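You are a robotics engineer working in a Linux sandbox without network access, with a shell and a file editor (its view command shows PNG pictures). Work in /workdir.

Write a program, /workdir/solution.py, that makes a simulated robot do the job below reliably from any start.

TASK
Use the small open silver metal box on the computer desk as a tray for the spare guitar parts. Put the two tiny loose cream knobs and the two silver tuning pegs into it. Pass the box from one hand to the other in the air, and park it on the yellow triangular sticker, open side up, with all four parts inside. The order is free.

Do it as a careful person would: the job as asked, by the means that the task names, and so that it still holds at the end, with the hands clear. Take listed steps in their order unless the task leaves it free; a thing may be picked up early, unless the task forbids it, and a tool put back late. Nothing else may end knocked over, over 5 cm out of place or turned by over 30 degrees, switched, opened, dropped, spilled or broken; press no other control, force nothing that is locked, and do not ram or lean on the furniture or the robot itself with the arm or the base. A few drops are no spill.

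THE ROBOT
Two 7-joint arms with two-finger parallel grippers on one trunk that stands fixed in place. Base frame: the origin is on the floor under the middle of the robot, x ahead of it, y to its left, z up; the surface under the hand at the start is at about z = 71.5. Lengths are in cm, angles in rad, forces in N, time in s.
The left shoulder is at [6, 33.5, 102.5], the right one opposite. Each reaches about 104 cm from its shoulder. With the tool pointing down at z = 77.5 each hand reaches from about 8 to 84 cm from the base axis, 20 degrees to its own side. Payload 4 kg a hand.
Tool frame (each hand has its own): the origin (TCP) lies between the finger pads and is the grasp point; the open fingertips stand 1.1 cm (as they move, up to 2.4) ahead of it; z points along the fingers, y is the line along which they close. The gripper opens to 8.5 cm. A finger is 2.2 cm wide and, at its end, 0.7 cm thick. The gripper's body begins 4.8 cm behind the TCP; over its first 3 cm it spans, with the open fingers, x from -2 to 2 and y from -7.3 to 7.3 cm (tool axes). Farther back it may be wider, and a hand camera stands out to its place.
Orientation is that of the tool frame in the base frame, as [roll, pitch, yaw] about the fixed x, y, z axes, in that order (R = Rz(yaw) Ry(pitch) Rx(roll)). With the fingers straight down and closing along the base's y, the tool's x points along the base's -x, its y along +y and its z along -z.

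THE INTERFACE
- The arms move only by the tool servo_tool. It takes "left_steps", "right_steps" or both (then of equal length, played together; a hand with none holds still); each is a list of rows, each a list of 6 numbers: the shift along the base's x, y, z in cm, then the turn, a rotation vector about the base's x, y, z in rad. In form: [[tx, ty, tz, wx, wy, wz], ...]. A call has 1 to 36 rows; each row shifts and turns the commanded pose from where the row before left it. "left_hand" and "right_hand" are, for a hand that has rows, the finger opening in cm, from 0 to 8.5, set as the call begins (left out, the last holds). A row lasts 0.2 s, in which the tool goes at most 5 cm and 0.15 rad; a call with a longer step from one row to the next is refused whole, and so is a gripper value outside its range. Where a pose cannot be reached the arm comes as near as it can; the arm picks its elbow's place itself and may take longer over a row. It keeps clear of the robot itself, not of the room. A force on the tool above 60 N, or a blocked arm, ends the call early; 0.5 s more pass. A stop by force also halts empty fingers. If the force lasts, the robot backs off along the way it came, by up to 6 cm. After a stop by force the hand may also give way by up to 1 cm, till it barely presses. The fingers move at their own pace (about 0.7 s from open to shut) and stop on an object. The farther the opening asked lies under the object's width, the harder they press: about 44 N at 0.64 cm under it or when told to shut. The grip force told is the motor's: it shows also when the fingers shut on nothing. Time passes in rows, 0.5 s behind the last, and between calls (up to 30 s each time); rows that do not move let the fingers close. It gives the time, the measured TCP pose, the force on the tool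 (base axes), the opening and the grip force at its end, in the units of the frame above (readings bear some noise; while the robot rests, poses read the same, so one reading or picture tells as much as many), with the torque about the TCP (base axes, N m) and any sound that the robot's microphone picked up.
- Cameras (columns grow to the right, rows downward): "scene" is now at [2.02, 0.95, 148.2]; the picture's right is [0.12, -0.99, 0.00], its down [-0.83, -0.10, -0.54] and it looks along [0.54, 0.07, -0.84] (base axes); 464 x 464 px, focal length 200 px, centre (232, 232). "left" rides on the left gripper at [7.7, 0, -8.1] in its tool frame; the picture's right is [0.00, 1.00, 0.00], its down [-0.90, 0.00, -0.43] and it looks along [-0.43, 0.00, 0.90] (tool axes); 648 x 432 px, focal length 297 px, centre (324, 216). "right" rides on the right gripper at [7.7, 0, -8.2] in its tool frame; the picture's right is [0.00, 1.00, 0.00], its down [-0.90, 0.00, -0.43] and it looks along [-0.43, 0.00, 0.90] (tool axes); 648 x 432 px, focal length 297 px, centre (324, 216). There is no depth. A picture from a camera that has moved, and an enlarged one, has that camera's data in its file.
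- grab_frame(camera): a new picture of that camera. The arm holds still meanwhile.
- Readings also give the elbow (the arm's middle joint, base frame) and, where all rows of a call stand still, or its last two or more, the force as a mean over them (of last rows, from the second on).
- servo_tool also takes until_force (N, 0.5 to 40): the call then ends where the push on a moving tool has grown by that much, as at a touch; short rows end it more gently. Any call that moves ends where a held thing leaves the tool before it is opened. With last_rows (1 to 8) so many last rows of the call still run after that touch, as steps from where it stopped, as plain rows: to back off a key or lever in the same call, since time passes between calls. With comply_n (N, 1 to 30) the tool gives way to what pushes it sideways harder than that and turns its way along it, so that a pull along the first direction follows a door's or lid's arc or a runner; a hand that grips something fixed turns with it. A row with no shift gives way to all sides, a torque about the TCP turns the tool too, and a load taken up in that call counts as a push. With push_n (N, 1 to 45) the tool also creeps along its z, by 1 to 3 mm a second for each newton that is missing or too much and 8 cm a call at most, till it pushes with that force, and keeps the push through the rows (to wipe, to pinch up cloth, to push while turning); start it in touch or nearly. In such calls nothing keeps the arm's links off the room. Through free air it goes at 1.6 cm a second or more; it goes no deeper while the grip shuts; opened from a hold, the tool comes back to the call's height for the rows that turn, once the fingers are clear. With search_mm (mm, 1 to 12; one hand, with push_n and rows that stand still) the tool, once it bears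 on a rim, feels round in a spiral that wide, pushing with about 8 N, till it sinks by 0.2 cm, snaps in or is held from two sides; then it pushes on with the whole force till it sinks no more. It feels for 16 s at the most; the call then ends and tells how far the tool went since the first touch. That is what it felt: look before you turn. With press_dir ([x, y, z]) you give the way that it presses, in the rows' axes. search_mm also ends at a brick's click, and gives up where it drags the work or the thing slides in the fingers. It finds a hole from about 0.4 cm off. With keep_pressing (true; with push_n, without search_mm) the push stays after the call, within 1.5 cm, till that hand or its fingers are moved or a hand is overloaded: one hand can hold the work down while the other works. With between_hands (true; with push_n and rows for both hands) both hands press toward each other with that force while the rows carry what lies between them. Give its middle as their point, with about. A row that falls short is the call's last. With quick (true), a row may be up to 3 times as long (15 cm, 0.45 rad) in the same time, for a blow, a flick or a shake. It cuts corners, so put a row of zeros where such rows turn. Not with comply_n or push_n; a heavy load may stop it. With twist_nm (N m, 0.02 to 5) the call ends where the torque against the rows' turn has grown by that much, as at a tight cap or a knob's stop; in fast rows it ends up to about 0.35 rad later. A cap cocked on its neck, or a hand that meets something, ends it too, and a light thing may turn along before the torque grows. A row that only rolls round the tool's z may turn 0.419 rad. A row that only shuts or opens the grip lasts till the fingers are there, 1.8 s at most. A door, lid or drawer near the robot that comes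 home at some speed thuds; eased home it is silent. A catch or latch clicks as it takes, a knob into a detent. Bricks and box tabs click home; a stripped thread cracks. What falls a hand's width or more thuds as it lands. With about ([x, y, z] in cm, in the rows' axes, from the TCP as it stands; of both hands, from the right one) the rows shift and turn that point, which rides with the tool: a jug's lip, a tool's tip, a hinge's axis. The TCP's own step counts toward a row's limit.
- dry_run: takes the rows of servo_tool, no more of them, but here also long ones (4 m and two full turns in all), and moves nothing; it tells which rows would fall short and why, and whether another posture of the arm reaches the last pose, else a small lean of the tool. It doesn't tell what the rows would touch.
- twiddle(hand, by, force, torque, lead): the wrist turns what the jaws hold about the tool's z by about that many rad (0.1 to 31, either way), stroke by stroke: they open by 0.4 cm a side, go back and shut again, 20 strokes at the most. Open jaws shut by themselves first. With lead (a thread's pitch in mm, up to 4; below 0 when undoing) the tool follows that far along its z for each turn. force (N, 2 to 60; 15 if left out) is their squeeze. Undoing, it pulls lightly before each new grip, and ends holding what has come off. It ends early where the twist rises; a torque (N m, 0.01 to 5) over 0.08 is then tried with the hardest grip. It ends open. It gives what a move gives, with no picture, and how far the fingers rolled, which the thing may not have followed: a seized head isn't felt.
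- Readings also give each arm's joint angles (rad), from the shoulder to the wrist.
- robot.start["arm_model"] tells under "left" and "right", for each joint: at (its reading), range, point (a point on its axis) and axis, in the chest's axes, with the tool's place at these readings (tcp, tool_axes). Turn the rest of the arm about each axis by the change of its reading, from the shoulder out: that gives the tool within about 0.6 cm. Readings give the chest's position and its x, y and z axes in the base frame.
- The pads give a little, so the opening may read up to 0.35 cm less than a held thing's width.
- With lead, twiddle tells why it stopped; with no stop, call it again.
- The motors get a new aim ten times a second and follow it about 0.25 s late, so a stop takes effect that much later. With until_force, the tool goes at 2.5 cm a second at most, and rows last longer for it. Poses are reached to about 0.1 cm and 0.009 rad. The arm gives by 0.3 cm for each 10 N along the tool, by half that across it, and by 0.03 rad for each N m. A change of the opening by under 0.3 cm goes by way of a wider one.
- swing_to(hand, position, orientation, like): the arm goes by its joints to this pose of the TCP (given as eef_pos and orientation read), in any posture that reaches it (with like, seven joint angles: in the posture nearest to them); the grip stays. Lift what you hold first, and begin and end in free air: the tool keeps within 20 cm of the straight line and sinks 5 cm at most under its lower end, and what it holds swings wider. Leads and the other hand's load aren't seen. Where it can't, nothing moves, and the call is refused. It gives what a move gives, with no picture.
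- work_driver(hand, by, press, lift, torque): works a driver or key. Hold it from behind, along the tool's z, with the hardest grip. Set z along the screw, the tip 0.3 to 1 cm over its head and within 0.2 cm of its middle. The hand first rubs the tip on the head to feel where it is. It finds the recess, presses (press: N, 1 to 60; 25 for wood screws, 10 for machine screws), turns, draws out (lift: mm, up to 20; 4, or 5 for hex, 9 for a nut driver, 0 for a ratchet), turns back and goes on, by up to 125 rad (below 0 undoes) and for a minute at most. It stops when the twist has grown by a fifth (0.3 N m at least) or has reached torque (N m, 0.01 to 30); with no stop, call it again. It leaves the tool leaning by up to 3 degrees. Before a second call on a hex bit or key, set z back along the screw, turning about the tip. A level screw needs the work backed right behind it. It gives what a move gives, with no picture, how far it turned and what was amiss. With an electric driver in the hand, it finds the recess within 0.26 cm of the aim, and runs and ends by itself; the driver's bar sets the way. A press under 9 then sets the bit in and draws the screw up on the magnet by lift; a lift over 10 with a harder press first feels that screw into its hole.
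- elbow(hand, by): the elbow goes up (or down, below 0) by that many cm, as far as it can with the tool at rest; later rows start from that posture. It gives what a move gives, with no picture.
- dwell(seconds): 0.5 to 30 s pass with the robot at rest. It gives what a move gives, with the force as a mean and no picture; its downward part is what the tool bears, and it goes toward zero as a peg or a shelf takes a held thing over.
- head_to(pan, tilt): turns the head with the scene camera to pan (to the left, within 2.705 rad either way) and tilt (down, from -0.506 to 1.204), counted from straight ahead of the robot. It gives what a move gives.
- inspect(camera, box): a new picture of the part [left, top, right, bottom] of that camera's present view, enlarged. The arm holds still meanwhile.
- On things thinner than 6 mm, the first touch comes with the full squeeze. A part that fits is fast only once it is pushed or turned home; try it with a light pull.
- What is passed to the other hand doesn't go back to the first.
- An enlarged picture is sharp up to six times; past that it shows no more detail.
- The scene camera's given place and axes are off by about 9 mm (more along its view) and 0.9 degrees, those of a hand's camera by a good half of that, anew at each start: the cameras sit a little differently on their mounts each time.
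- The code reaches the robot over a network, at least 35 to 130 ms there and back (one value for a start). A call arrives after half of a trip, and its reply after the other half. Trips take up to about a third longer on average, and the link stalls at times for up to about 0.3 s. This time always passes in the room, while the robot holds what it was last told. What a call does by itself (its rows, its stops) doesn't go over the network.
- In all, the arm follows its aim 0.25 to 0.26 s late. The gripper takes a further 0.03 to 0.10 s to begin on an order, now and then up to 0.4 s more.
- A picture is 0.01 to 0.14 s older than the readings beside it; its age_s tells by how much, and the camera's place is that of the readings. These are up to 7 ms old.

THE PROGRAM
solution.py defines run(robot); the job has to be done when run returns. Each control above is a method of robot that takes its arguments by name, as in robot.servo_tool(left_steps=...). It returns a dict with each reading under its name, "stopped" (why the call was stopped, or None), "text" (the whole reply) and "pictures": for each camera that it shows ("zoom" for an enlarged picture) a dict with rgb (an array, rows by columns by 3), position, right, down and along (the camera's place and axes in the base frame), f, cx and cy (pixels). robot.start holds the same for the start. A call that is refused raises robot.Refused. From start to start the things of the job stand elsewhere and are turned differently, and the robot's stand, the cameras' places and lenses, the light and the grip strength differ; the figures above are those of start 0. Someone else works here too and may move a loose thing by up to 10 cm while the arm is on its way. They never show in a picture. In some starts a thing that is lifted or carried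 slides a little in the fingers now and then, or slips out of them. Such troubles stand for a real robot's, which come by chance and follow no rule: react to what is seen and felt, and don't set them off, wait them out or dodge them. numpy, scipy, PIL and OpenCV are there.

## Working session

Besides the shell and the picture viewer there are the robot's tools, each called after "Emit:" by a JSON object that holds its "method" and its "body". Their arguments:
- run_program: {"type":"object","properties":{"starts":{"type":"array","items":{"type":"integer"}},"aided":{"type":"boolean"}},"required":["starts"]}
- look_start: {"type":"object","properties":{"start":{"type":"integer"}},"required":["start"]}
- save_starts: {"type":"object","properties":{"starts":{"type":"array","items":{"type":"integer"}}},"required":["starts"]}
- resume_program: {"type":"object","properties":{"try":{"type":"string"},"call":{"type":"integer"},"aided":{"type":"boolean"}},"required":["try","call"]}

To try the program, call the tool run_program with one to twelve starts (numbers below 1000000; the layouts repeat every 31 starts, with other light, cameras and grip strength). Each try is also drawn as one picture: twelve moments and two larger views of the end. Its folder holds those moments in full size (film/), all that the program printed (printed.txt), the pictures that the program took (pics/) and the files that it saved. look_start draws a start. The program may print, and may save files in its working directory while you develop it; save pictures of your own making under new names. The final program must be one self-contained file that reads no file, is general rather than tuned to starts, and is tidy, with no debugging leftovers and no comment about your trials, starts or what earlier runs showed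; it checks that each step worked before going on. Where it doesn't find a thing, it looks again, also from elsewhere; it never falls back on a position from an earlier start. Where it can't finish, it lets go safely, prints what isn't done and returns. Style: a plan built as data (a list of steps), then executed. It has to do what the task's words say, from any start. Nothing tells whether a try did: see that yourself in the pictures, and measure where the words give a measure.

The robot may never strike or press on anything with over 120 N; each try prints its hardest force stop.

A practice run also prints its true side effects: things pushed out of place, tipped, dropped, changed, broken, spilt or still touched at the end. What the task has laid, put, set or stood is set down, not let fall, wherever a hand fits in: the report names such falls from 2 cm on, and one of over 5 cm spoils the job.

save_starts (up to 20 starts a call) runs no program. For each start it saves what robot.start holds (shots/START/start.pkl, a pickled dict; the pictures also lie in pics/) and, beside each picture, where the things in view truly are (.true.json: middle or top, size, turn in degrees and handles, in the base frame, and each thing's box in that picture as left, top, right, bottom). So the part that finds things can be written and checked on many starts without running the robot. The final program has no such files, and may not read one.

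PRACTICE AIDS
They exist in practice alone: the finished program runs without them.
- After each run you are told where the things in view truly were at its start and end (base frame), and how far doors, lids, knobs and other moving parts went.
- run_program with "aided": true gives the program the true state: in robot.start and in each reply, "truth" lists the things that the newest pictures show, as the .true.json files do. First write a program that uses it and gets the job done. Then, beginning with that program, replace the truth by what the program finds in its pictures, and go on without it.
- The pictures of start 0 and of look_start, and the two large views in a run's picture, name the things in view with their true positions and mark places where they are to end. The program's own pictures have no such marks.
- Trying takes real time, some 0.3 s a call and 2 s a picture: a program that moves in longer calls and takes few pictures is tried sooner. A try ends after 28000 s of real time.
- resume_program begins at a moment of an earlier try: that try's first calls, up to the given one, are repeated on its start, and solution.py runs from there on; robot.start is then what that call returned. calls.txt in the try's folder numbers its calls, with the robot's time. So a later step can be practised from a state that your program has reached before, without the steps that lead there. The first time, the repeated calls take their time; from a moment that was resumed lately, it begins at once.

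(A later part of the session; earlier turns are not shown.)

```bash
cd /workdir && cat src/62_views* src/63_fit* src/64_find*; cat dev/trace.py; cat dev/mk.sh
```

```text
# ---------------------------------------------------------------- pictures

CAMERA = pose((7.7, 0, -8.1), np.array([(0, 1, 0), (-0.903, 0, -0.43), (-0.43, 0, 0.903)]).T)


def blurred(image, sigma):
    return cv2.GaussianBlur(image, (0, 0), sigma)


def plane_grid(frame, xs, ys, z, step):
    """Points of a level plane, as rows of equal x in a frame."""
    x, y = np.meshgrid(np.arange(*xs, step), np.arange(*ys, step), indexing="ij")
    return carry(frame, np.dstack([x, y, np.full_like(x, z)]))


class View:
    """A picture with its camera's pose, which can be corrected for the way the camera sits on its mount."""

    def __init__(self, rgb, focal, centre, frame, hand=None, screens=None):
        self.rgb, self.focal, self.centre, self.hand, self.screens = rgb, focal, centre, hand, screens
        self.told = self.frame = frame
        self.wood = 0.9
        self.mask = np.ones(rgb.shape[:2], np.float32)

    @classmethod
    def of(cls, picture, hand, screens):
        frame = pose(picture["position"], np.column_stack([picture[key] for key in ("right", "down", "along")]))
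        return cls(picture["rgb"], picture["f"], np.array([picture["cx"], picture["cy"]]) - 0.5, frame, hand, screens)

    @property
    def eye(self):
        return self.frame[:3, 3]

    def mount(self, error):
        self.frame = self.told @ pose(error[:3], Rotation.from_rotvec(error[3:6]).as_matrix())
        return self

    def without(self, things):
        """This view with things that are known already masked out."""
        view = copy.copy(self)
        view.mask = self.mask.copy()
        for thing in things:
            for cloud, radius in CLOUDS[thing.kind]:
                if self.frames(carry(thing.frame, cloud), -2000).all():
                    hull = cv2.convexHull(np.int32(self.project(carry(thing.frame, cloud))))
                    cv2.fillConvexPoly(view.mask, hull, 0)
                    cv2.polylines(view.mask, [hull], True, 0, int(2 * (radius + 0.15) * self.scale(thing.place)) + 1)
        return view

    def project(self, points):
        local = (points - self.eye) @ self.frame[:3, :3]
        return local[..., :2] / np.maximum(local[..., 2:], 1e-3) * self.focal + self.centre

    def on_plane(self, pixels, z):
        flat = (pixels - self.centre) / self.focal
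        rays = np.concatenate([flat, np.ones_like(flat[..., :1])], -1) @ self.frame[:3, :3].T
        return self.eye + rays * (z - self.eye[2]) / rays[..., 2:]

    def scale(self, point):
        """Pixels for a cm at a point."""
        return self.focal / max((point - self.eye) @ self.frame[:3, 2], 1)

    def frames(self, points, border=3):
        pixels = self.project(points)
        return ((pixels > border) & (pixels < np.array(self.rgb.shape[1::-1]) - border)).all(-1)

    def shows(self, points):
        """Which points lie in the picture with nothing known in front of them."""
        shown = self.frames(points)
        if self.screens and shown.any():
            shown[shown] = ~self.screens.hide(points[shown], self.eye)
        return shown

    def sample(self, image, points):
        """The values of an image of this view at a table of points."""
        pixels = np.clip(self.project(points), -1e4, 1e4).astype(np.float32)
        return cv2.remap(image, pixels, None, cv2.INTER_LINEAR, borderMode=cv2.BORDER_REPLICATE)

    def logs(self, sigma):
        """The smoothed logarithms of the colours, in which shade is only an offset."""
        return np.log(blurred(self.rgb.astype(np.float32), sigma) + 10)

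    def warmth(self, sigma=0.6):
        logs = self.logs(sigma)
        return logs[..., 0] - logs[..., 2]

    def paleness(self):
        """1 on metal and on cream, 0 on wood, in its shade too, and on black."""
        light = blurred(self.rgb[..., 1].astype(np.float32), 0.6)
        return np.clip((self.wood - 0.06 - self.warmth()) / 0.4, 0, 1) * np.clip((light - 25) / 35, 0, 1)


def texture_matches(views, grid, reach):
    """Rows of two views' numbers and the pixels where they show the same patch of a plane."""
    textures, shown, half, matches = [], [], 14, []
    for view in views:
        flat = view.sample(view.logs(0.5).mean(2), grid)
        textures.append(blurred(flat, 1) - blurred(flat, 4))
        shown.append(ndimage.minimum_filter(view.shows(grid[::7, ::7]), 5))
    far = half + reach
    for (a, b), i, j in itertools.product(itertools.combinations(range(len(views)), 2),
                                          range(far, grid.shape[0] - far, 14), range(far, grid.shape[1] - far, 14)):
        patch = textures[a][i - half:i + half + 1, j - half:j + half + 1]
        if shown[a][i // 7, j // 7] and shown[b][i // 7, j // 7] and 0.005 < patch.std() < 0.06:
            fit = cv2.matchTemplate(textures[b][i - far:i + far + 1, j - far:j + far + 1], patch, cv2.TM_CCOEFF_NORMED)
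            u, v = np.unravel_index(fit.argmax(), fit.shape)
            if fit[u, v] > 0.7 and 0 < min(u, v) and max(u, v) < 2 * reach:
                sides = np.array([fit[u - 1:u + 2:2, v], fit[u, v - 1:v + 2:2]])
                bends = 2 * fit[u, v] - sides.sum(1)
                if bends.min() > 0.02:
                    shift = np.array([u, v]) - reach + (sides[:, 1] - sides[:, 0]) / (2 * bends)
                    there = grid[i, j] + shift @ (np.array([grid[1, 0], grid[0, 1]]) - grid[0, 0])
                    matches.append((a, b, *views[a].project(grid[i, j]), *views[b].project(there)))
    return np.array(matches).reshape(-1, 6)


def calibrate(views, desk):
    """The error of a camera's mount (shift, turn) and the desk's height, from the wood's grain in several views."""
    found = np.r_[np.zeros(6), desk[2, 3]]
    for reach in (20, 6):
        grid = plane_grid(desk, (-5, 20), (-90, 2), found[6] - desk[2, 3], 0.12)
        matches = texture_matches([view.mount(found) for view in views], grid, reach)
        if len(matches) < 40:
            raise Trouble("too little of the desk was seen to set the camera")

        def misfit(values):
            gaps = np.zeros((len(matches), 3))
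            for number, view in enumerate(views):
                first, second = matches[:, 0] == number, matches[:, 1] == number
                gaps[first] += view.mount(values).on_plane(matches[first, 2:4], values[6])
                gaps[second] -= view.on_plane(matches[second, 4:6], values[6])
            height = np.full(len(matches) // 2, (values[6] - desk[2, 3]) / 0.1)
            return np.r_[gaps[:, :2].ravel() / 0.05, height, values[:3], values[3:6] / 0.02]

        for tolerance in (5, 1):
            found = least_squares(misfit, found, loss="cauchy", f_scale=tolerance, x_scale=[1] * 3 + [0.02] * 3 + [1]).x
    for view in views:
        view.mount(found)
    return found[:6], found[6]


# ---------------------------------------------------------------- fitting outlines to pictures

def box_rim(z, corner=0.6):
    return np.array([(*(np.sign(way) * (BOX_LENGTH / 2 - corner, BOX_WIDTH / 2 - corner) + corner * way), z)
                     for way in ring(20) @ about_z(9)[:2, :2]])


# Each kind's outline is that of convex clouds of points, swollen by a radius.
CLOUDS = {kind: [(outline_points(solid), solid.pad) for solid in solids] for kind, solids in SHAPES.items()}
CLOUDS["box"] = [(box_rim(BOX_HEIGHT - 0.05), 0), (np.vstack([box_rim(0.2), box_rim(BOX_HEIGHT - 0.05)]), 0)]
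INSIDES = {kind: Obstacles(solids) for kind, solids in SHAPES.items()}


def contour(thing, eye, step):
    """Points along the outlines of a thing that an eye sees, and their outward normals, in the thing's frame."""
    eye = carry(np.linalg.inv(thing.frame), eye)
    along = unit(UP - eye)
    right = unit(np.cross(along, (0.31, 0.53, 0.79)))
    across = np.array([right, np.cross(along, right)])
    points, normals = [], []
    for cloud, radius in CLOUDS[thing.kind]:
        if radius:
            cloud = (cloud[:, None] + radius * ring(12) @ across).reshape(-1, 3)
        flat = (cloud - eye) @ across.T / ((cloud - eye) @ along)[:, None] * np.linalg.norm(eye)
        hull = cv2.convexHull(flat.astype(np.float32), returnPoints=False)[:, 0]
        hull = np.r_[hull, hull[0]]
        marks = np.r_[0, np.cumsum(np.linalg.norm(np.diff(flat[hull], axis=0), axis=1))]
        even = np.arange(step / 2, marks[-1], step)
        points.append(np.column_stack([np.interp(even, marks, column) for column in cloud[hull].T]))
        normals.append(unit(np.cross(np.diff(cloud[hull], axis=0)[np.searchsorted(marks, even) - 1], points[-1] - eye)))
    points, normals = np.vstack(points), np.vstack(normals)
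    sight = points[:, None] + np.array([0.1, 0.35, 0.7, 1.1, 1.6])[:, None] * unit(eye - points)[:, None]
    seen = INSIDES[thing.kind].distance(sight).min(1) > -0.1
    return points[seen], normals[seen]


class Window(View):
    """The surroundings of a place in a view, with the slope of paleness and the direction of edges at one blur."""

    def __init__(self, view, place, radius, blur):
        pixel, along = blur / 1.5, unit(place - view.eye)
        right = unit(np.cross(view.frame[:3, 1], along))
        down = np.cross(along, right)
        steps = np.arange(-radius, radius, pixel)
        points = place + steps[:, None] * right + steps[:, None, None] * down
        rgb = view.sample(blurred(view.rgb.astype(np.float32), max(0.4 * pixel * view.scale(place), 0.3)), points)
        super().__init__(rgb, np.linalg.norm(place - view.eye) / pixel, np.full(2, radius / pixel),
                         pose(view.eye, np.column_stack([right, down, along])))
        self.wood, self.blur = view.wood, blur
        few = cv2.resize(points, (22, 22))
        self.clear = cv2.resize(np.float32(view.shows(few + 2.5 * unit(view.eye - few))), rgb.shape[:2])
        self.clear *= view.sample(view.mask, points)
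        fall_y, fall_x = np.gradient(-3.8 * blurred(self.paleness(), 1.5))
        dy, dx = np.gradient(self.logs(0.7), axis=(0, 1))
        energy = blurred((dx * dx + dy * dy).mean(2), 1) + 0.04 ** 2
        ways = [blurred(part.mean(2), 1) / energy for part in (dx * dx - dy * dy, 2 * dx * dy)]
        self.features = np.dstack([fall_x, fall_y, *[blurred(way, 0.8) for way in ways]]).astype(np.float32)

    def votes(self, thing, frames):
        """The support that this window gives to each of some frames near the thing's, and how much of it shows."""
        points, normals = contour(thing, self.eye, max(1.5 * self.blur, 0.3 if thing.kind == "box" else 0.12))
        at = carry(thing.frame, points)
        x, y = unit(self.project(carry(thing.frame, points + 0.01 * normals)) - self.project(at)).T
        clear = (self.sample(self.clear, at[None])[0] > 0.9) & self.frames(at, 1)
        weights = np.column_stack([x, y, x * x - y * y, 2 * x * y]) * clear[:, None] / len(points)
        return np.einsum("fpc,pc->f", self.sample(self.features, carry(frames, points)), weights), clear.mean()


def support(windows, thing, frames):
    """How well each frame agrees with the pictures: about 0 by chance and 1 for a sharp, pale outline."""
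    votes, shares = zip(*[window.votes(thing, frames) for window in windows])
    return np.sum(votes, 0) / max(sum(shares), 0.45)


def nudges(frame, shifts, turns, axes=np.eye(3)[:2], spin=UP, pivot=None):
    """The frames got by each pair of shifts along two axes and each turn (degrees) about a third."""
    pivot = frame[:3, 3] if pivot is None else pivot
    moves = np.array(list(itertools.product(shifts, repeat=2))) @ axes
    turned = [pose(pivot, Rotation.from_rotvec(np.radians(turn) * spin).as_matrix()) @ shifted(frame, -pivot)
              for turn in turns]
    return np.concatenate([shifted(np.tile(one, (len(moves), 1, 1)), moves) for one in turned])


RADIUS = {"box": 7.2, "peg": 2.7, "knob": 1.4}
BLURS = {"box": (0.5, 0.22, 0.1), "peg": (0.25, 0.12, 0.06), "knob": (0.2, 0.1, 0.05)}


def fit(views, kind, seeds, reach, **freedom):
    """The thing that agrees best with the views, within `reach` of one of the seed frames, and its support."""
    middle = np.mean([carry(seed, UP) for seed in seeds], 0)
    views = [view for view in views if view.frames(middle, -0.6 * RADIUS[kind] * view.scale(middle))]
    ranked = [(0.0, seed) for seed in seeds]
    for level, blur in enumerate(BLURS[kind]):
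        windows = [Window(view, middle, RADIUS[kind] + reach + 1, blur) for view in views]
        windows = [window for window in windows if window.clear.mean() > 0.15]
        if not windows:
            return Thing(kind, seeds[0]), 0.0
        turn = np.degrees(blur / RADIUS[kind])
        grids = [(np.arange(-reach, reach + 0.01, blur), [0])] if level == 0 else []
        grids += [(size * blur * np.arange(-2, 3), size * turn * np.arange(-2, 3)) for size in (0.7, 0.25)[:level + 1]]
        for shifts, turns in grids:
            frames = [nudges(frame, shifts, turns, **freedom) for _, frame in ranked]
            scores = [support(windows, Thing(kind, frame), near) for (_, frame), near in zip(ranked, frames)]
            ranked = sorted(((score.max(), near[score.argmax()]) for score, near in zip(scores, frames)),
                            key=lambda entry: -entry[0])[:(10, 3, 1)[level]]
    return Thing(kind, ranked[0][1]), ranked[0][0]


# How a thing can come to rest, as turns about its x and y in degrees. The first is upright.
RESTS = {"box": [(0, 0)], "knob": [(0, 0), (180, 0), (99, 0)],
         "peg": [(0, 0), (90, 0), (-90, 0), (113, 0), (-113, 0), (180, 24)]}


def resting(kind, place, rests):
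    """Seed frames for a thing that rests at a place with any heading."""
    seeds = []
    for rest in rests:
        axes = Rotation.from_euler("xy", rest, degrees=True).as_matrix()
        lying = pose(-(axes @ UP) * (1, 1, 0) - Thing(kind, pose(axes=axes)).bottom() * UP, axes)
        headings = [0] if kind == "knob" and abs(axes[2, 2]) > 0.9 else range(0, 180 if kind == "box" else 360, 15)
        seeds += [pose(place, about_z(angle)) @ lying for angle in headings]
    return seeds


# ---------------------------------------------------------------- finding the desk, the sticker and pale things

def straight_edge(a, b, z=0.0):
    """Points along an edge of the furniture and the way to its brighter side, which is on the left."""
    a, b = np.array([*a, z], float), np.array([*b, z], float)
    points = np.linspace(a, b, int(np.linalg.norm(b - a)))
    return np.stack([points, np.tile(np.cross(UP, unit(b - a)), (len(points), 1))], 1)


def round_edge(x, y, radius, z):
    ways = np.column_stack([ring(60), np.zeros(60)])
    return np.stack([(x, y, z) + radius * ways, ways], 1)


DESK_EDGES = np.concatenate([
    straight_edge((-0.2, -2), (-0.2, 2 - DESK_WIDTH)), straight_edge((35, 0), (2, 0)),
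    straight_edge((2, -DESK_WIDTH), (18, -DESK_WIDTH)), round_edge(*STAND_FOOT[:2], STAND_FOOT[2] + 0.1, 0.6),
    straight_edge((18.3, -55), (16.8, -12), 0.6), straight_edge((19, -10.7), (31, -10.4), 0.6),     # keyboard
    straight_edge((32, -56.3), (22, -56.3), RISER_TOP)])
DESK_MIDDLE = (8, -45, 0)
WIDE_SEARCH = (30, 1.0, [0])        # reach, step, turns in degrees
ROUGH_SEARCH = (3.5, 0.5, np.arange(-4, 4.1))
FINE_SEARCH = (0.7, 0.1, np.arange(-0.8, 0.81, 0.2))


def locate_desk(views, desk, reach, step, turns):
    """The desk frame near the given one with the clearest steps in brightness at its edges, and their mean."""
    desks = nudges(desk, np.arange(-reach, reach + 1e-6, step), turns, pivot=carry(desk, DESK_MIDDLE))
    points, ways = DESK_EDGES.transpose(1, 0, 2)
    spread, total, count = max(step, 0.2), 0, 1
    for view in views:
        light = view.logs(max(0.5 * spread * view.scale(carry(desk, DESK_MIDDLE)), 0.4))[..., 0]
        shown = view.shows(carry(desk, points + 1.5 * ways + UP)) if view.screens else view.frames(carry(desks, points))
        bright, dark = (view.sample(light, carry(desks, points + side * spread * ways)) for side in (1, -1))
        total += (np.tanh((bright - dark) / 0.6) * shown).sum(1)
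        count += shown.sum(-1)
    return desks[total.argmax()], total.max() / np.max(count)


def mosaic(views, images, grid):
    """The mean of the views' images on a grid of points, with near views counting more; NaN where none shows."""
    total = weight = 0
    for view, image in zip(views, images):
        shown = np.kron(view.shows(grid[1::3, 1::3]), np.ones((3, 3)))
        share = cv2.resize(shown, grid.shape[1::-1]) * view.sample(view.mask, grid) * view.frames(grid)
        share /= np.linalg.norm(grid - view.eye, axis=-1)
        total, weight = total + share * view.sample(image, grid), weight + share
    return np.where(weight > 0, total / np.maximum(weight, 1e-9), np.nan)


def locate_sticker(views, desk):
    """The middle of the yellow triangle, or None."""
    step = 0.15
    grid = plane_grid(desk, (-3, 36), (-DESK_WIDTH, 3), 0.1, step)
    yellow = mosaic(views, [view.logs(0.7) @ np.float32((0, 1, -1)) for view in views], grid)
    blobs, _ = cv2.findContours(np.uint8(yellow > np.nanmedian(yellow) + 0.45), cv2.RETR_EXTERNAL, cv2.CHAIN_APPROX_NONE)
    for blob in sorted(blobs, key=cv2.contourArea, reverse=True)[:5]:
        area, corners = cv2.minEnclosingTriangle(np.float32(blob))
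        if 25 < area * step ** 2 < 70 and cv2.contourArea(blob) > 0.6 * area:
            column, row = corners.mean(0)[0]
            return grid[0, 0] + step * desk[:3, :2] @ (row, column)
    return None


def ground(points):
    """The points (desk frame) set onto the highest surface over them on which a thing can lie."""
    points = np.array(points, float) * (1, 1, 0)
    for solid in SUPPORTS:
        on_top = points * (1, 1, 0) + (solid.frame[2, 3] + solid.half[2]) * UP
        over = Obstacles([solid]).distance(on_top) < 0.01
        points[over] = on_top[over]
    return points


SPOT_STEP = 0.25
GROUND = ground(plane_grid(pose(), (0, 42), (-DESK_WIDTH, 0), 0, SPOT_STEP))
FREE_GROUND = Obstacles(FURNITURE).distance(GROUND + 0.8 * UP) > 0.45
# The keyboard's back and the stack beside the desk are pale themselves.
FREE_GROUND &= (GROUND[..., 2] > 5) | (GROUND[..., 1] > -87) & ((GROUND[..., 0] < 29) | (GROUND[..., 2] == 0))


def pale_spots(views, desk, kind):
    """Places on the furniture where something pale of about a kind's size lies, the palest first."""
    blur, height, least = {"box": (2.2, 2.0, 0.3), "peg": (0.7, 0.8, 0.12), "knob": (0.45, 0.8, 0.15)}[kind]
    grid = carry(desk, GROUND)
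    pale = mosaic(views, [view.paleness() for view in views], grid + height * UP)
    pale = np.nan_to_num(pale)
    pale = blurred(pale * FREE_GROUND, blur / SPOT_STEP) - 0.7 * blurred(pale, 3 * blur / SPOT_STEP)
    peaks = (pale == ndimage.maximum_filter(pale, int(4 * blur / SPOT_STEP))) & (pale > least)
    return grid[peaks][np.argsort(-pale[peaks])]




import pickle, time as _time, sys as _sys
_f=open('trace.txt','w',buffering=1); _print=print; LOG=[]; _job=[]; _n=[0]; _truth=[None]; _sc=[]
def print(*a,**k):
    _print(*a,**k,file=_f)
    if not str(a[0]).startswith('  '): _print(*a,**k)
np.set_printoptions(precision=2,suppress=True,linewidth=170)
NAMES={'open pedal shell':'box','spare guitar knob':'knob','spare tuning peg':'peg'}
def _L(p):
    d=_job[0].body.desk; return p if d is None else carry(np.linalg.inv(d),p)
_call=Body.call
def _traced(self,control,**k):
    _n[0]+=1; r=_call(self,control,**k)
    if r.get('pictures') and 'truth' in r: _truth[0]=r['truth']
    if 'left_eef_pos' in r:
        h=k.get('hand') or('left' if 'left_steps' in k else 'right'); T=self.tool(h)
        snd=[v for kk,v in r.items() if 'sound' in kk or 'heard' in kk]
        print(f"    #{_n[0]} t{r['time_s']} {control[:5]} {h[0]} {_L(T[:3,3])} az{heading(T[:3,2]):.0f} t{np.degrees(np.arccos(min(1,-T[2,2]))):.0f} w{r[h+'_width']} F{np.linalg.norm(r[h+'_contact_force']):.1f} {snd or ''} {'STOP '+str(r['stopped'])[-60:] if r['stopped'] else ''}")
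    return r
Body.call=_traced
_snap=Eyes.snap
def _sn(s,hand,*a):
    v=_snap(s,hand,*a); b=s.body
    fr=_sys._getframe(1); tag=fr.f_code.co_name
    LOG.append(dict(n=_n[0],tag=tag,cam=hand,zoom=bool(a),focal=v.focal,centre=v.centre,told=v.told,truth=_truth[0],desk=b.desk,
        things=[(t.kind,t.frame) for t in b.things],contents=[(t.kind,t.frame) for t in b.contents],loads={h:l and(l.thing.kind,l.frame,l.width) for h,l in b.loads.items()},
        st={k:x for k,x in b.state.items() if k not in('pictures','text','truth','arm_model')}))
    return v
Eyes.snap=_sn
_fit=fit
def fit(*a,**k):
    r=_fit(*a,**k); _sc.append((round(float(r[1]),2),r[0])); return r
def _err(t,seen=None):
    c=[x for l in LOG[::-1] for x in(l['truth'] or []) if NAMES.get(x['name'])==t.kind] if seen else [x for x in _truth[0] or [] if NAMES.get(x['name'])==t.kind]
    if not c: return ''
    bl=t.balls(); P=carry(t.frame,bl[:,:3]); mid=carry(t.frame,(0,0,{'box':1.8,'knob':.9,'peg':1.5}[t.kind]))
    x=min(c,key=lambda x:np.linalg.norm(mid-x['centre'])); dy=heading(t.frame[:3,0])-x['yaw']-(90 if t.kind=='box' else 0); m=180 if t.kind=='box' else 360
    return f"err{mid-x['centre']}"+('' if t.kind=='knob' else f" yaw{(dy+m/2)%m-m/2:.0f}")+f" lean{lean(t.frame):.0f}/{x['tilt']}"
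def _wrap(name,show):
    f=getattr(Eyes,name)
    def g(s,*a,**k):
        n=len(_sc); t0=_time.process_time(); r=f(s,*a,**k); print(f'  {name} #{_n[0]}',[x[0] for x in _sc[n:]],show(s,r,[x[1] for x in _sc[n:]],*a),f'{_time.process_time()-t0:.0f}s'); return r
    setattr(Eyes,name,g)
_wrap('pick_out',lambda s,r,F,kind,*a:f'{kind} '+(f'{_L(r.place)} {_err(r,1)}' if r else 'NONE '+str([_L(t.place).round() for t in F])))
_wrap('pick_out_inside',lambda s,r,F,kind,*a:f'{kind} {r}')
_wrap('check',lambda s,r,F,h,t:f'{t.kind} {r} {_L(t.place)} {_err(t)}')
_wrap('check_load',lambda s,r,F,v,h:f'{F[0].kind} moved{(np.linalg.inv(LOG[-1]["loads"][h][1])@np.linalg.inv(s.body.tool(h))@F[0].frame)[:3,3]} {_err(F[0])}')
_wrap('check_stowed',lambda s,r,F,h,t,b:f'{t.kind} seen={bool(t.views)} {carry(np.linalg.inv(b.frame),t.place)} {_err(t)}')
def _sv(s,r,F):
    m=[t['centre'] for t in s.body.robot.start.get('truth',[]) if t['name']=='wireless microphone']
    return f"desk {s.body.desk[:3,3]} yaw{heading(s.body.desk[:3,0]):.1f} true {m and(m[0][0]-8.2,m[0][1]+40.4)} sticker {_L(s.sticker)} {s.mounts} {s.woods}"
_wrap('survey',_sv)
_ji=Job.__init__
def _j(s,r): _ji(s,r); _job.append(s)
Job.__init__=_j
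_run=run
def run(robot):
    try: _run(robot)
    finally:
        print('cpu',round(_time.process_time()),'sim',_job[0].body.state['time_s']); _f.close(); e=_job[0].eyes
        pickle.dump(dict(log=LOG,mounts=e.mounts,woods=e.woods,desk=e.body.desk),open('log.pkl','wb'))
cd /workdir; cat src/*.py $1 > solution.py; python3 -m py_compile solution.py; wc -l solution.py
```

```bash
cd /workdir && cat runs/007_start4/printed.txt; wc runs/007_start4/trace.txt; cut -c1-200 runs/007_start4/trace.txt | grep -v "^ *[0-9]* *[0-9.]* swing" | tail -n 150
```

```text
trouble in 'park the box on the sticker': something is under the box
trouble in 'put the first knob into the box': no free way for the arm
trouble in 'put the second knob into the box': the right hand shut to 0.00 cm at the knob
trouble in 'put the second knob into the box': swing_to was refused: it found no way there; nothing moved
trouble in 'put the second knob into the box': no way to take the knob
trouble in 'put the second knob into the box': no way to take the knob
trouble in 'put the second knob into the box': no way to take the knob
trouble in 'put the second knob into the box': no way to take the knob
trouble in 'put the second peg into the box': no way to take the peg
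trouble in 'look the result over': a peg lies beside the box
trouble in 'put the second peg into the box': the peg is no longer where it was seen
trouble in 'put the second peg into the box': no way to take the peg
trouble in 'put the second peg into the box': no way to take the peg
trouble in 'put the second peg into the box': no way to take the peg
not done: put the second knob into the box
not done: put the second peg into the box
cpu 212 sim 802.6
  341  4533 25666 runs/007_start4/trace.txt
  check #201 [1.35, 1.34] box True [ 8.76 -4.71  0.1 ] err[-0.04 -0.11  0.  ] yaw-0 lean0/0 1s
    #202 t432.9 servo l [10.96 -2.25  8.19] az49 t20 w1.05 F0.8  
    #203 t435.3 servo l [10.96 -2.06  3.78] az48 t20 w1.05 F1.4  
    #204 t436.6 servo l [10.96 -2.08  3.82] az48 t20 w1.81 F0.6  
    #205 t438.6 servo l [11.2  -2.39  8.71] az47 t20 w1.81 F0.5  
  check_stowed #206 [0.45] knob seen=True [3.89 0.07 0.5 ] err[-0.08 -0.18  0.1 ] lean0/0 0s
    #207 t443.8 swing l [-28.1    9.52  39.61] az103 t10 w1.81 F0.4  
    #208 t445.1 swing l [-33.82   7.06  40.5 ] az-32 t0 w1.81 F0.4  
    #209 t452.0 swing r [ -5.46 -79.09  47.14] az-44 t23 w2.95 F0.8  
    #210 t458.2 swing r [ 16.22 -69.78  33.25] az-30 t25 w2.95 F0.4  
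    #211 t460.4 swing r [ 18.94 -69.75  26.24] az-30 t22 w2.95 F1.3  
    #212 t462.3 servo r [ 18.92 -69.73  26.25] az-30 t22 w8.52 F1.1  
  check #214 [1.37, 1.39] knob True [ 30.27 -76.04   9.9 ] err[-0.03  0.06  0.  ] lean0/0 0s
    #215 t467.8 servo r [ 18.92 -69.73  26.25] az-30 t22 w3.0 F0.6  
    #216 t473.9 swing r [ 23.98 -69.7   23.66] az-40 t35 w3.0 F0.9  
    #217 t479.8 swing r [ 25.13 -73.25  20.14] az-52 t46 w3.0 F0.5  
    #218 t481.6 swing r [ 25.8  -70.76  18.2 ] az-50 t48 w3.0 F0.8  
  check #219 [1.23, 1.08] knob True [ 30.29 -76.09   9.9 ] err[-0.01  0.01  0.  ] lean0/0 0s
    #220 t483.6 servo r [ 27.84 -73.08  15.58] az-50 t48 w3.0 F1.1  
    #221 t485.8 servo r [ 29.65 -75.33  13.05] az-50 t48 w3.0 F0.8  
    #222 t487.1 servo r [ 29.64 -75.35  13.02] az-50 t48 w0.0 F1.2  
    #223 t488.6 servo r [ 29.64 -75.34  13.02] az-50 t48 w3.01 F0.5  
    #224 t490.4 servo r [ 25.66 -70.8   18.16] az-50 t48 w3.01 F1.2  
trouble in 'put the second knob into the box': the right hand shut to 0.00 cm at the knob
    #225 t497.2 swing r [ 23.67 -72.49  15.88] az-53 t32 w3.01 F1.2  
    #226 t503.8 swing r [ 25.05 -73.07  20.18] az-30 t22 w3.01 F0.2  
    #227 t505.4 servo r [ 25.05 -73.08  20.21] az-30 t22 w8.53 F1.1  
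  check #229 [0.17] knob False [ 30.29 -76.09   9.9 ] err[-4.21  3.01  0.  ] lean0/0 0s
    #230 t509.2 swing r [ 25.33 -72.44  39.12] az-37 t40 w8.53 F0.5  
    #231 t510.4 swing r [ 27.77 -75.81  46.97] az-37 t52 w8.53 F0.7  
trouble in 'put the second knob into the box': swing_to was refused: it found no way there; nothing moved
    #233 t516.7 swing r [ 41.3  -70.22  67.6 ] az-1 t102 w8.53 F0.7  
    #234 t521.4 swing r [ 26.32 -57.93  45.75] az41 t48 w8.53 F1.0  
    #235 t523.5 swing r [ 18.78 -76.1   30.63] az0 t12 w8.53 F1.8  
    #237 t526.3 swing r [ 19.95 -70.09  25.57] az-30 t22 w8.53 F0.4  
  pick_out #240 [0.46, 1.33] knob [ 34.38 -79.11   9.9 ] err[-0.12 -0.01  0.  ] lean0/0 2s
trouble in 'put the second knob into the box': no way to take the knob
    #241 t533.4 swing r [ 21.04 -72.81  26.28] az-30 t22 w8.53 F1.1  
  check #243 [1.23, 1.24] knob True [ 34.4  -79.12   9.9 ] err[-0.1  -0.02  0.  ] lean0/0 0s
trouble in 'put the second knob into the box': no way to take the knob
    #244 t538.7 swing r [ 21.01 -72.78  26.26] az-30 t22 w8.53 F1.3  
  check #246 [1.21, 1.23] knob True [ 34.39 -79.12   9.9 ] err[-0.11 -0.02  0.  ] lean0/0 0s
trouble in 'put the second knob into the box': no way to take the knob
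    #247 t544.1 swing r [ 21.01 -72.79  26.26] az-30 t22 w8.53 F0.4  
  check #249 [1.27, 1.29] knob True [ 34.39 -79.12   9.9 ] err[-0.11 -0.02  0.  ] lean0/0 0s
trouble in 'put the second knob into the box': no way to take the knob
    #250 t550.8 swing r [ 19.81 -77.05  34.96] az-38 t31 w8.53 F0.9  
    #251 t554.4 swing r [-30.66 -88.27  43.41] az-92 t5 w8.53 F0.7  
    #252 t555.4 swing r [-33.84 -86.98  42.48] az21 t0 w8.53 F0.6  
    #253 t561.0 swing l [  3.99 -12.19  14.02] az-10 t8 w1.81 F0.5  
    #254 t562.3 swing l [  5.37 -16.29  11.24] az-29 t10 w1.81 F0.8  
    #255 t564.0 servo l [  5.37 -16.28  11.25] az-29 t10 w8.48 F0.7  
  check #257 [0.56, 0.56] peg True [  9.53 -19.47   0.  ] err[-0.07 -0.07  0.  ] yaw-0 lean0/0 0s
    #258 t570.9 servo l [  5.37 -16.28  11.25] az-29 t10 w2.64 F0.5  
    #259 t576.4 swing l [  8.46 -19.09  11.69] az-44 t5 w2.64 F0.5  
    #260 t580.7 swing l [ 10.31 -20.18  12.32] az-28 t0 w2.64 F0.8  
  check #261 [0.84, 0.69] peg True [  9.55 -19.47   0.  ] err[-0.06 -0.07  0.  ] yaw0 lean0/0 0s
    #262 t582.6 servo l [ 10.14 -20.15   8.24] az123 t0 w2.64 F1.4  
    #263 t584.9 servo l [ 10.33 -20.15   4.42] az-140 t0 w2.64 F0.6  
    #264 t586.3 servo l [ 10.32 -20.19   4.45] az-140 t0 w0.59 F0.8  
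    #265 t588.2 servo l [ 10.43 -20.11   8.86] az103 t0 w0.59 F1.0  
  check_load #266 [0.37] peg moved[ 0.69 -0.36  0.49] err[-0.12 -0.09  0.46] yaw2 lean30/1 0s
    #267 t590.1 swing l [ 10.65 -18.48   8.54] az-67 t5 w0.59 F0.2  
    #268 t591.1 swing l [ 11.22 -11.38  12.37] az-23 t5 w0.59 F0.9  
    #269 t592.2 swing l [ 7.57 -7.37  9.89] az-81 t0 w0.59 F1.4  
  check #270 [1.26, 1.31] box True [ 8.76 -4.7   0.1 ] err[-0.04 -0.1   0.  ] yaw-0 lean0/0 1s
    #271 t593.9 servo l [ 7.49 -7.46  9.39] az-25 t0 w0.59 F0.7  
    #272 t596.4 servo l [ 7.43 -7.29  4.92] az89 t0 w0.59 F1.0  
    #273 t597.6 servo l [ 7.44 -7.32  4.92] az76 t0 w1.29 F0.9  
    #274 t599.6 servo l [ 7.53 -7.49  9.94] az-58 t0 w1.29 F0.5  
  check_stowed #275 [0.57] peg seen=True [-3.2   0.02  0.52] err[ 0.1  -0.17  0.12] yaw-1 lean0/0 0s
    #276 t605.3 swing l [-30.98   7.8   40.46] az110 t4 w1.29 F1.3  
    #277 t606.4 swing l [-33.8    7.02  40.48] az-17 t0 w1.29 F0.5  
    #278 t610.8 swing r [  1.08 -62.03  22.62] az-110 t0 w8.53 F0.9  
    #280 t615.8 swing r [  0.54 -62.43  14.34] az45 t22 w8.53 F0.4  
  pick_out #283 [0.49, 0.5] peg [ 28.71 -51.13   4.38] err[16.79  2.17  2.3 ] yaw-126 lean113/0 5s
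trouble in 'put the second peg into the box': no way to take the peg
    #284 t623.9 swing r [ -1.65 -49.59  19.97] az85 t30 w8.53 F1.7  
    #285 t625.3 swing r [  5.35 -46.79  26.57] az73 t34 w8.53 F1.3  
    #286 t627.4 swing r [ 15.9  -52.55  27.97] az50 t23 w8.53 F1.3  
    #287 t629.6 swing r [ 16.44 -55.6   27.3 ] az21 t10 w8.53 F0.9  
  check #289 [0.21] peg False [ 28.71 -51.13   4.38] err[16.79  2.17  2.3 ] yaw-126 lean113/0 0s
    #290 t631.7 swing r [ 19.95 -53.54  20.49] az15 t12 w8.53 F1.6  
    #292 t634.1 swing r [ 15.08 -51.21  28.19] az1 t10 w8.53 F0.9  
  pick_out #296 [0.4, 0.44, 0.23, 0.26, 0.59] peg [ 13.23 -53.2    0.  ] err[-0.06  0.1   0.  ] yaw-1 lean0/0 12s
    #297 t653.3 swing r [-23.28 -87.87  45.8 ] az-91 t13 w8.53 F1.0  
    #298 t654.8 swing r [-33.83 -86.98  42.51] az30 t0 w8.53 F1.3  
    #299 t660.7 swing l [ -0.92 -20.92  22.85] az1 t20 w1.29 F0.7  
    #300 t662.9 swing l [  0.08 -42.99  13.61] az-29 t28 w1.29 F0.7  
    #301 t667.0 swing l [  6.15 -57.74   9.15] az-4 t54 w1.29 F1.2  
    #302 t668.6 swing l [  6.58 -53.91   8.91] az10 t54 w1.29 F1.0  
    #303 t669.9 servo l [  6.57 -53.92   8.9 ] az10 t54 w2.6 F1.2  
  check #304 [0.58, 0.45] peg True [ 13.32 -53.38   0.  ] err[ 0.02 -0.08  0.  ] yaw-1 lean0/0 0s
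    #305 t671.8 servo l [  9.87 -53.61   6.51] az10 t54 w2.6 F0.9  
    #306 t674.1 servo l [ 13.1  -53.     4.24] az10 t54 w2.6 F0.6  
    #307 t675.5 servo l [ 13.09 -52.99   4.27] az10 t54 w0.6 F1.1  
    #308 t676.6 servo l [ 13.02 -53.01   5.18] az10 t54 w0.6 F0.9  
    #309 t678.2 servo l [  9.63 -53.5    6.65] az10 t54 w0.6 F0.9  
  check_load #310 [0.46] peg moved[-0.03  0.01  0.02] err[ 0.08 -0.09  0.08] yaw-2 lean1/0 0s
    #311 t688.4 swing l [  6.   -56.76   7.57] az-0 t48 w0.6 F1.1  
    #312 t689.7 swing l [  4.53 -51.09   7.73] az3 t43 w0.6 F0.5  
    #313 t690.8 swing l [  2.13 -46.82   8.01] az10 t41 w0.6 F0.9  
    #314 t691.8 swing l [  2.1  -39.84   7.53] az21 t41 w0.6 F0.8  
    #315 t692.9 swing l [  3.06 -31.93   7.59] az33 t43 w0.6 F1.2  
    #316 t694.1 swing l [  7.8  -25.75   9.01] az33 t45 w0.6 F0.8  
    #317 t695.9 swing l [ 13.34 -28.31   9.38] az12 t43 w0.6 F0.9  
    #318 t698.8 swing l [ 12.79 -31.6    9.2 ] az-32 t43 w0.6 F1.0  
    #319 t700.3 swing l [ 11.87 -26.88   8.34] az-38 t47 w0.6 F0.8  
    #320 t701.4 swing l [ 11.43 -22.92   8.28] az-38 t48 w0.6 F0.8  
    #321 t702.5 swing l [ 10.04 -18.85   7.41] az-38 t48 w0.6 F0.7  
    #322 t703.8 swing l [  9.82 -14.79   9.1 ] az-36 t53 w0.6 F1.4  
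    #323 t704.9 swing l [ 10.95 -10.28  12.47] az-32 t58 w0.6 F0.9  
    #324 t706.1 swing l [ 8.01 -4.29  9.77] az-27 t54 w0.6 F0.7  
  check #325 [1.19, 1.25] box True [ 8.77 -4.7   0.1 ] err[-0.03 -0.1   0.  ] yaw-0 lean0/0 1s
    #326 t707.8 servo l [ 8.02 -4.45  9.38] az-27 t54 w0.6 F0.9  
    #327 t710.5 servo l [ 8.03 -4.3   4.74] az-27 t54 w0.6 F0.9  
    #328 t711.8 servo l [ 8.02 -4.29  4.74] az-27 t54 w1.28 F0.7  
    #329 t713.8 servo l [ 8.02 -4.3   9.82] az-28 t54 w1.28 F0.8  
  check_stowed #330 [0.22, 0.25] peg seen=False [-0.56  0.49  0.44] err[-0.07 -0.18  0.04] yaw-0 lean0/0 1s
    #331 t721.1 swing l [13.82  2.93 12.88] az33 t27 w1.28 F0.7  
    #332 t723.8 swing l [ 5.04 -6.88 17.21] az-60 t0 w1.28 F0.6  
    #333 t725.4 servo l [ 5.04 -6.89 17.2 ] az-60 t0 w8.48 F0.8  
    #335 t730.1 swing l [27.15  7.25 30.97] az23 t60 w8.48 F0.5  
    #336 t734.2 swing l [ 8.38 -2.63 17.42] az-21 t20 w8.48 F0.9  
    #337 t735.5 swing l [ 2.39 -1.07 16.13] az-30 t10 w8.48 F1.1  
  check #339 [1.05, 1.2] box True [ 8.77 -4.7   0.1 ] err[-0.03 -0.1   0.  ] yaw-0 lean0/0 1s
  pick_out #340 [0.52] peg [38.98 -2.8   0.  ] err[30.88  1.8  -0.5 ] yaw-2 lean0/0 3s
trouble in 'look the result over': a peg lies beside the box
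    #341 t752.0 servo l [ 2.49 -1.07 16.14] az-30 t10 w2.64 F0.7  
    #342 t754.8 swing l [33.19 -1.65  9.7 ] az-10 t48 w2.64 F0.5  
  check #343 [0.26] peg False [38.98 -2.8   0.  ] err[30.88  1.8  -0.5 ] yaw-2 lean0/0 0s
trouble in 'put the second peg into the box': the peg is no longer where it was seen
    #344 t760.5 swing l [23.27 -6.34 17.46] az15 t12 w2.64 F0.8  
    #345 t762.1 servo l [23.27 -6.34 17.48] az15 t12 w8.5 F1.5  
    #347 t767.0 swing l [21.67  1.98 15.64] az-30 t22 w8.5 F0.4  
  pick_out #353 [0.27, 0.35, 0.23, 0.35, 0.16] peg [33.95 -9.34  0.87] err[27.33 -4.48 -1.13] yaw102 lean90/0 14s
trouble in 'put the second peg into the box': no way to take the peg
    #354 t784.0 swing l [26.79 -6.24 10.31] az-30 t22 w8.5 F0.9  
  check #356 [0.46, 0.45] peg True [33.76 -9.54  0.87] err[27.13 -4.67 -1.13] yaw102 lean90/0 0s
trouble in 'put the second peg into the box': no way to take the peg
    #357 t786.5 swing l [26.75 -6.54 10.27] az-30 t22 w8.5 F0.8  
  check #359 [0.48, 0.47] peg True [33.77 -9.56  0.87] err[27.14 -4.68 -1.13] yaw103 lean90/0 0s
trouble in 'put the second peg into the box': no way to take the peg
    #360 t790.8 swing l [ 5.03 -6.88 17.23] az-31 t0 w8.5 F0.7  
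    #362 t795.6 swing l [ 2.51 -1.11 16.14] az-29 t10 w8.5 F0.6  
  check #364 [1.04, 1.17] box True [ 8.78 -4.69  0.1 ] err[-0.02 -0.09  0.  ] yaw-0 lean0/0 1s
    #365 t802.6 swing l [-33.82   6.98  40.54] az141 t0 w8.5 F1.6  
not done: put the second knob into the box
not done: put the second peg into the box
cpu 212 sim 802.6
```

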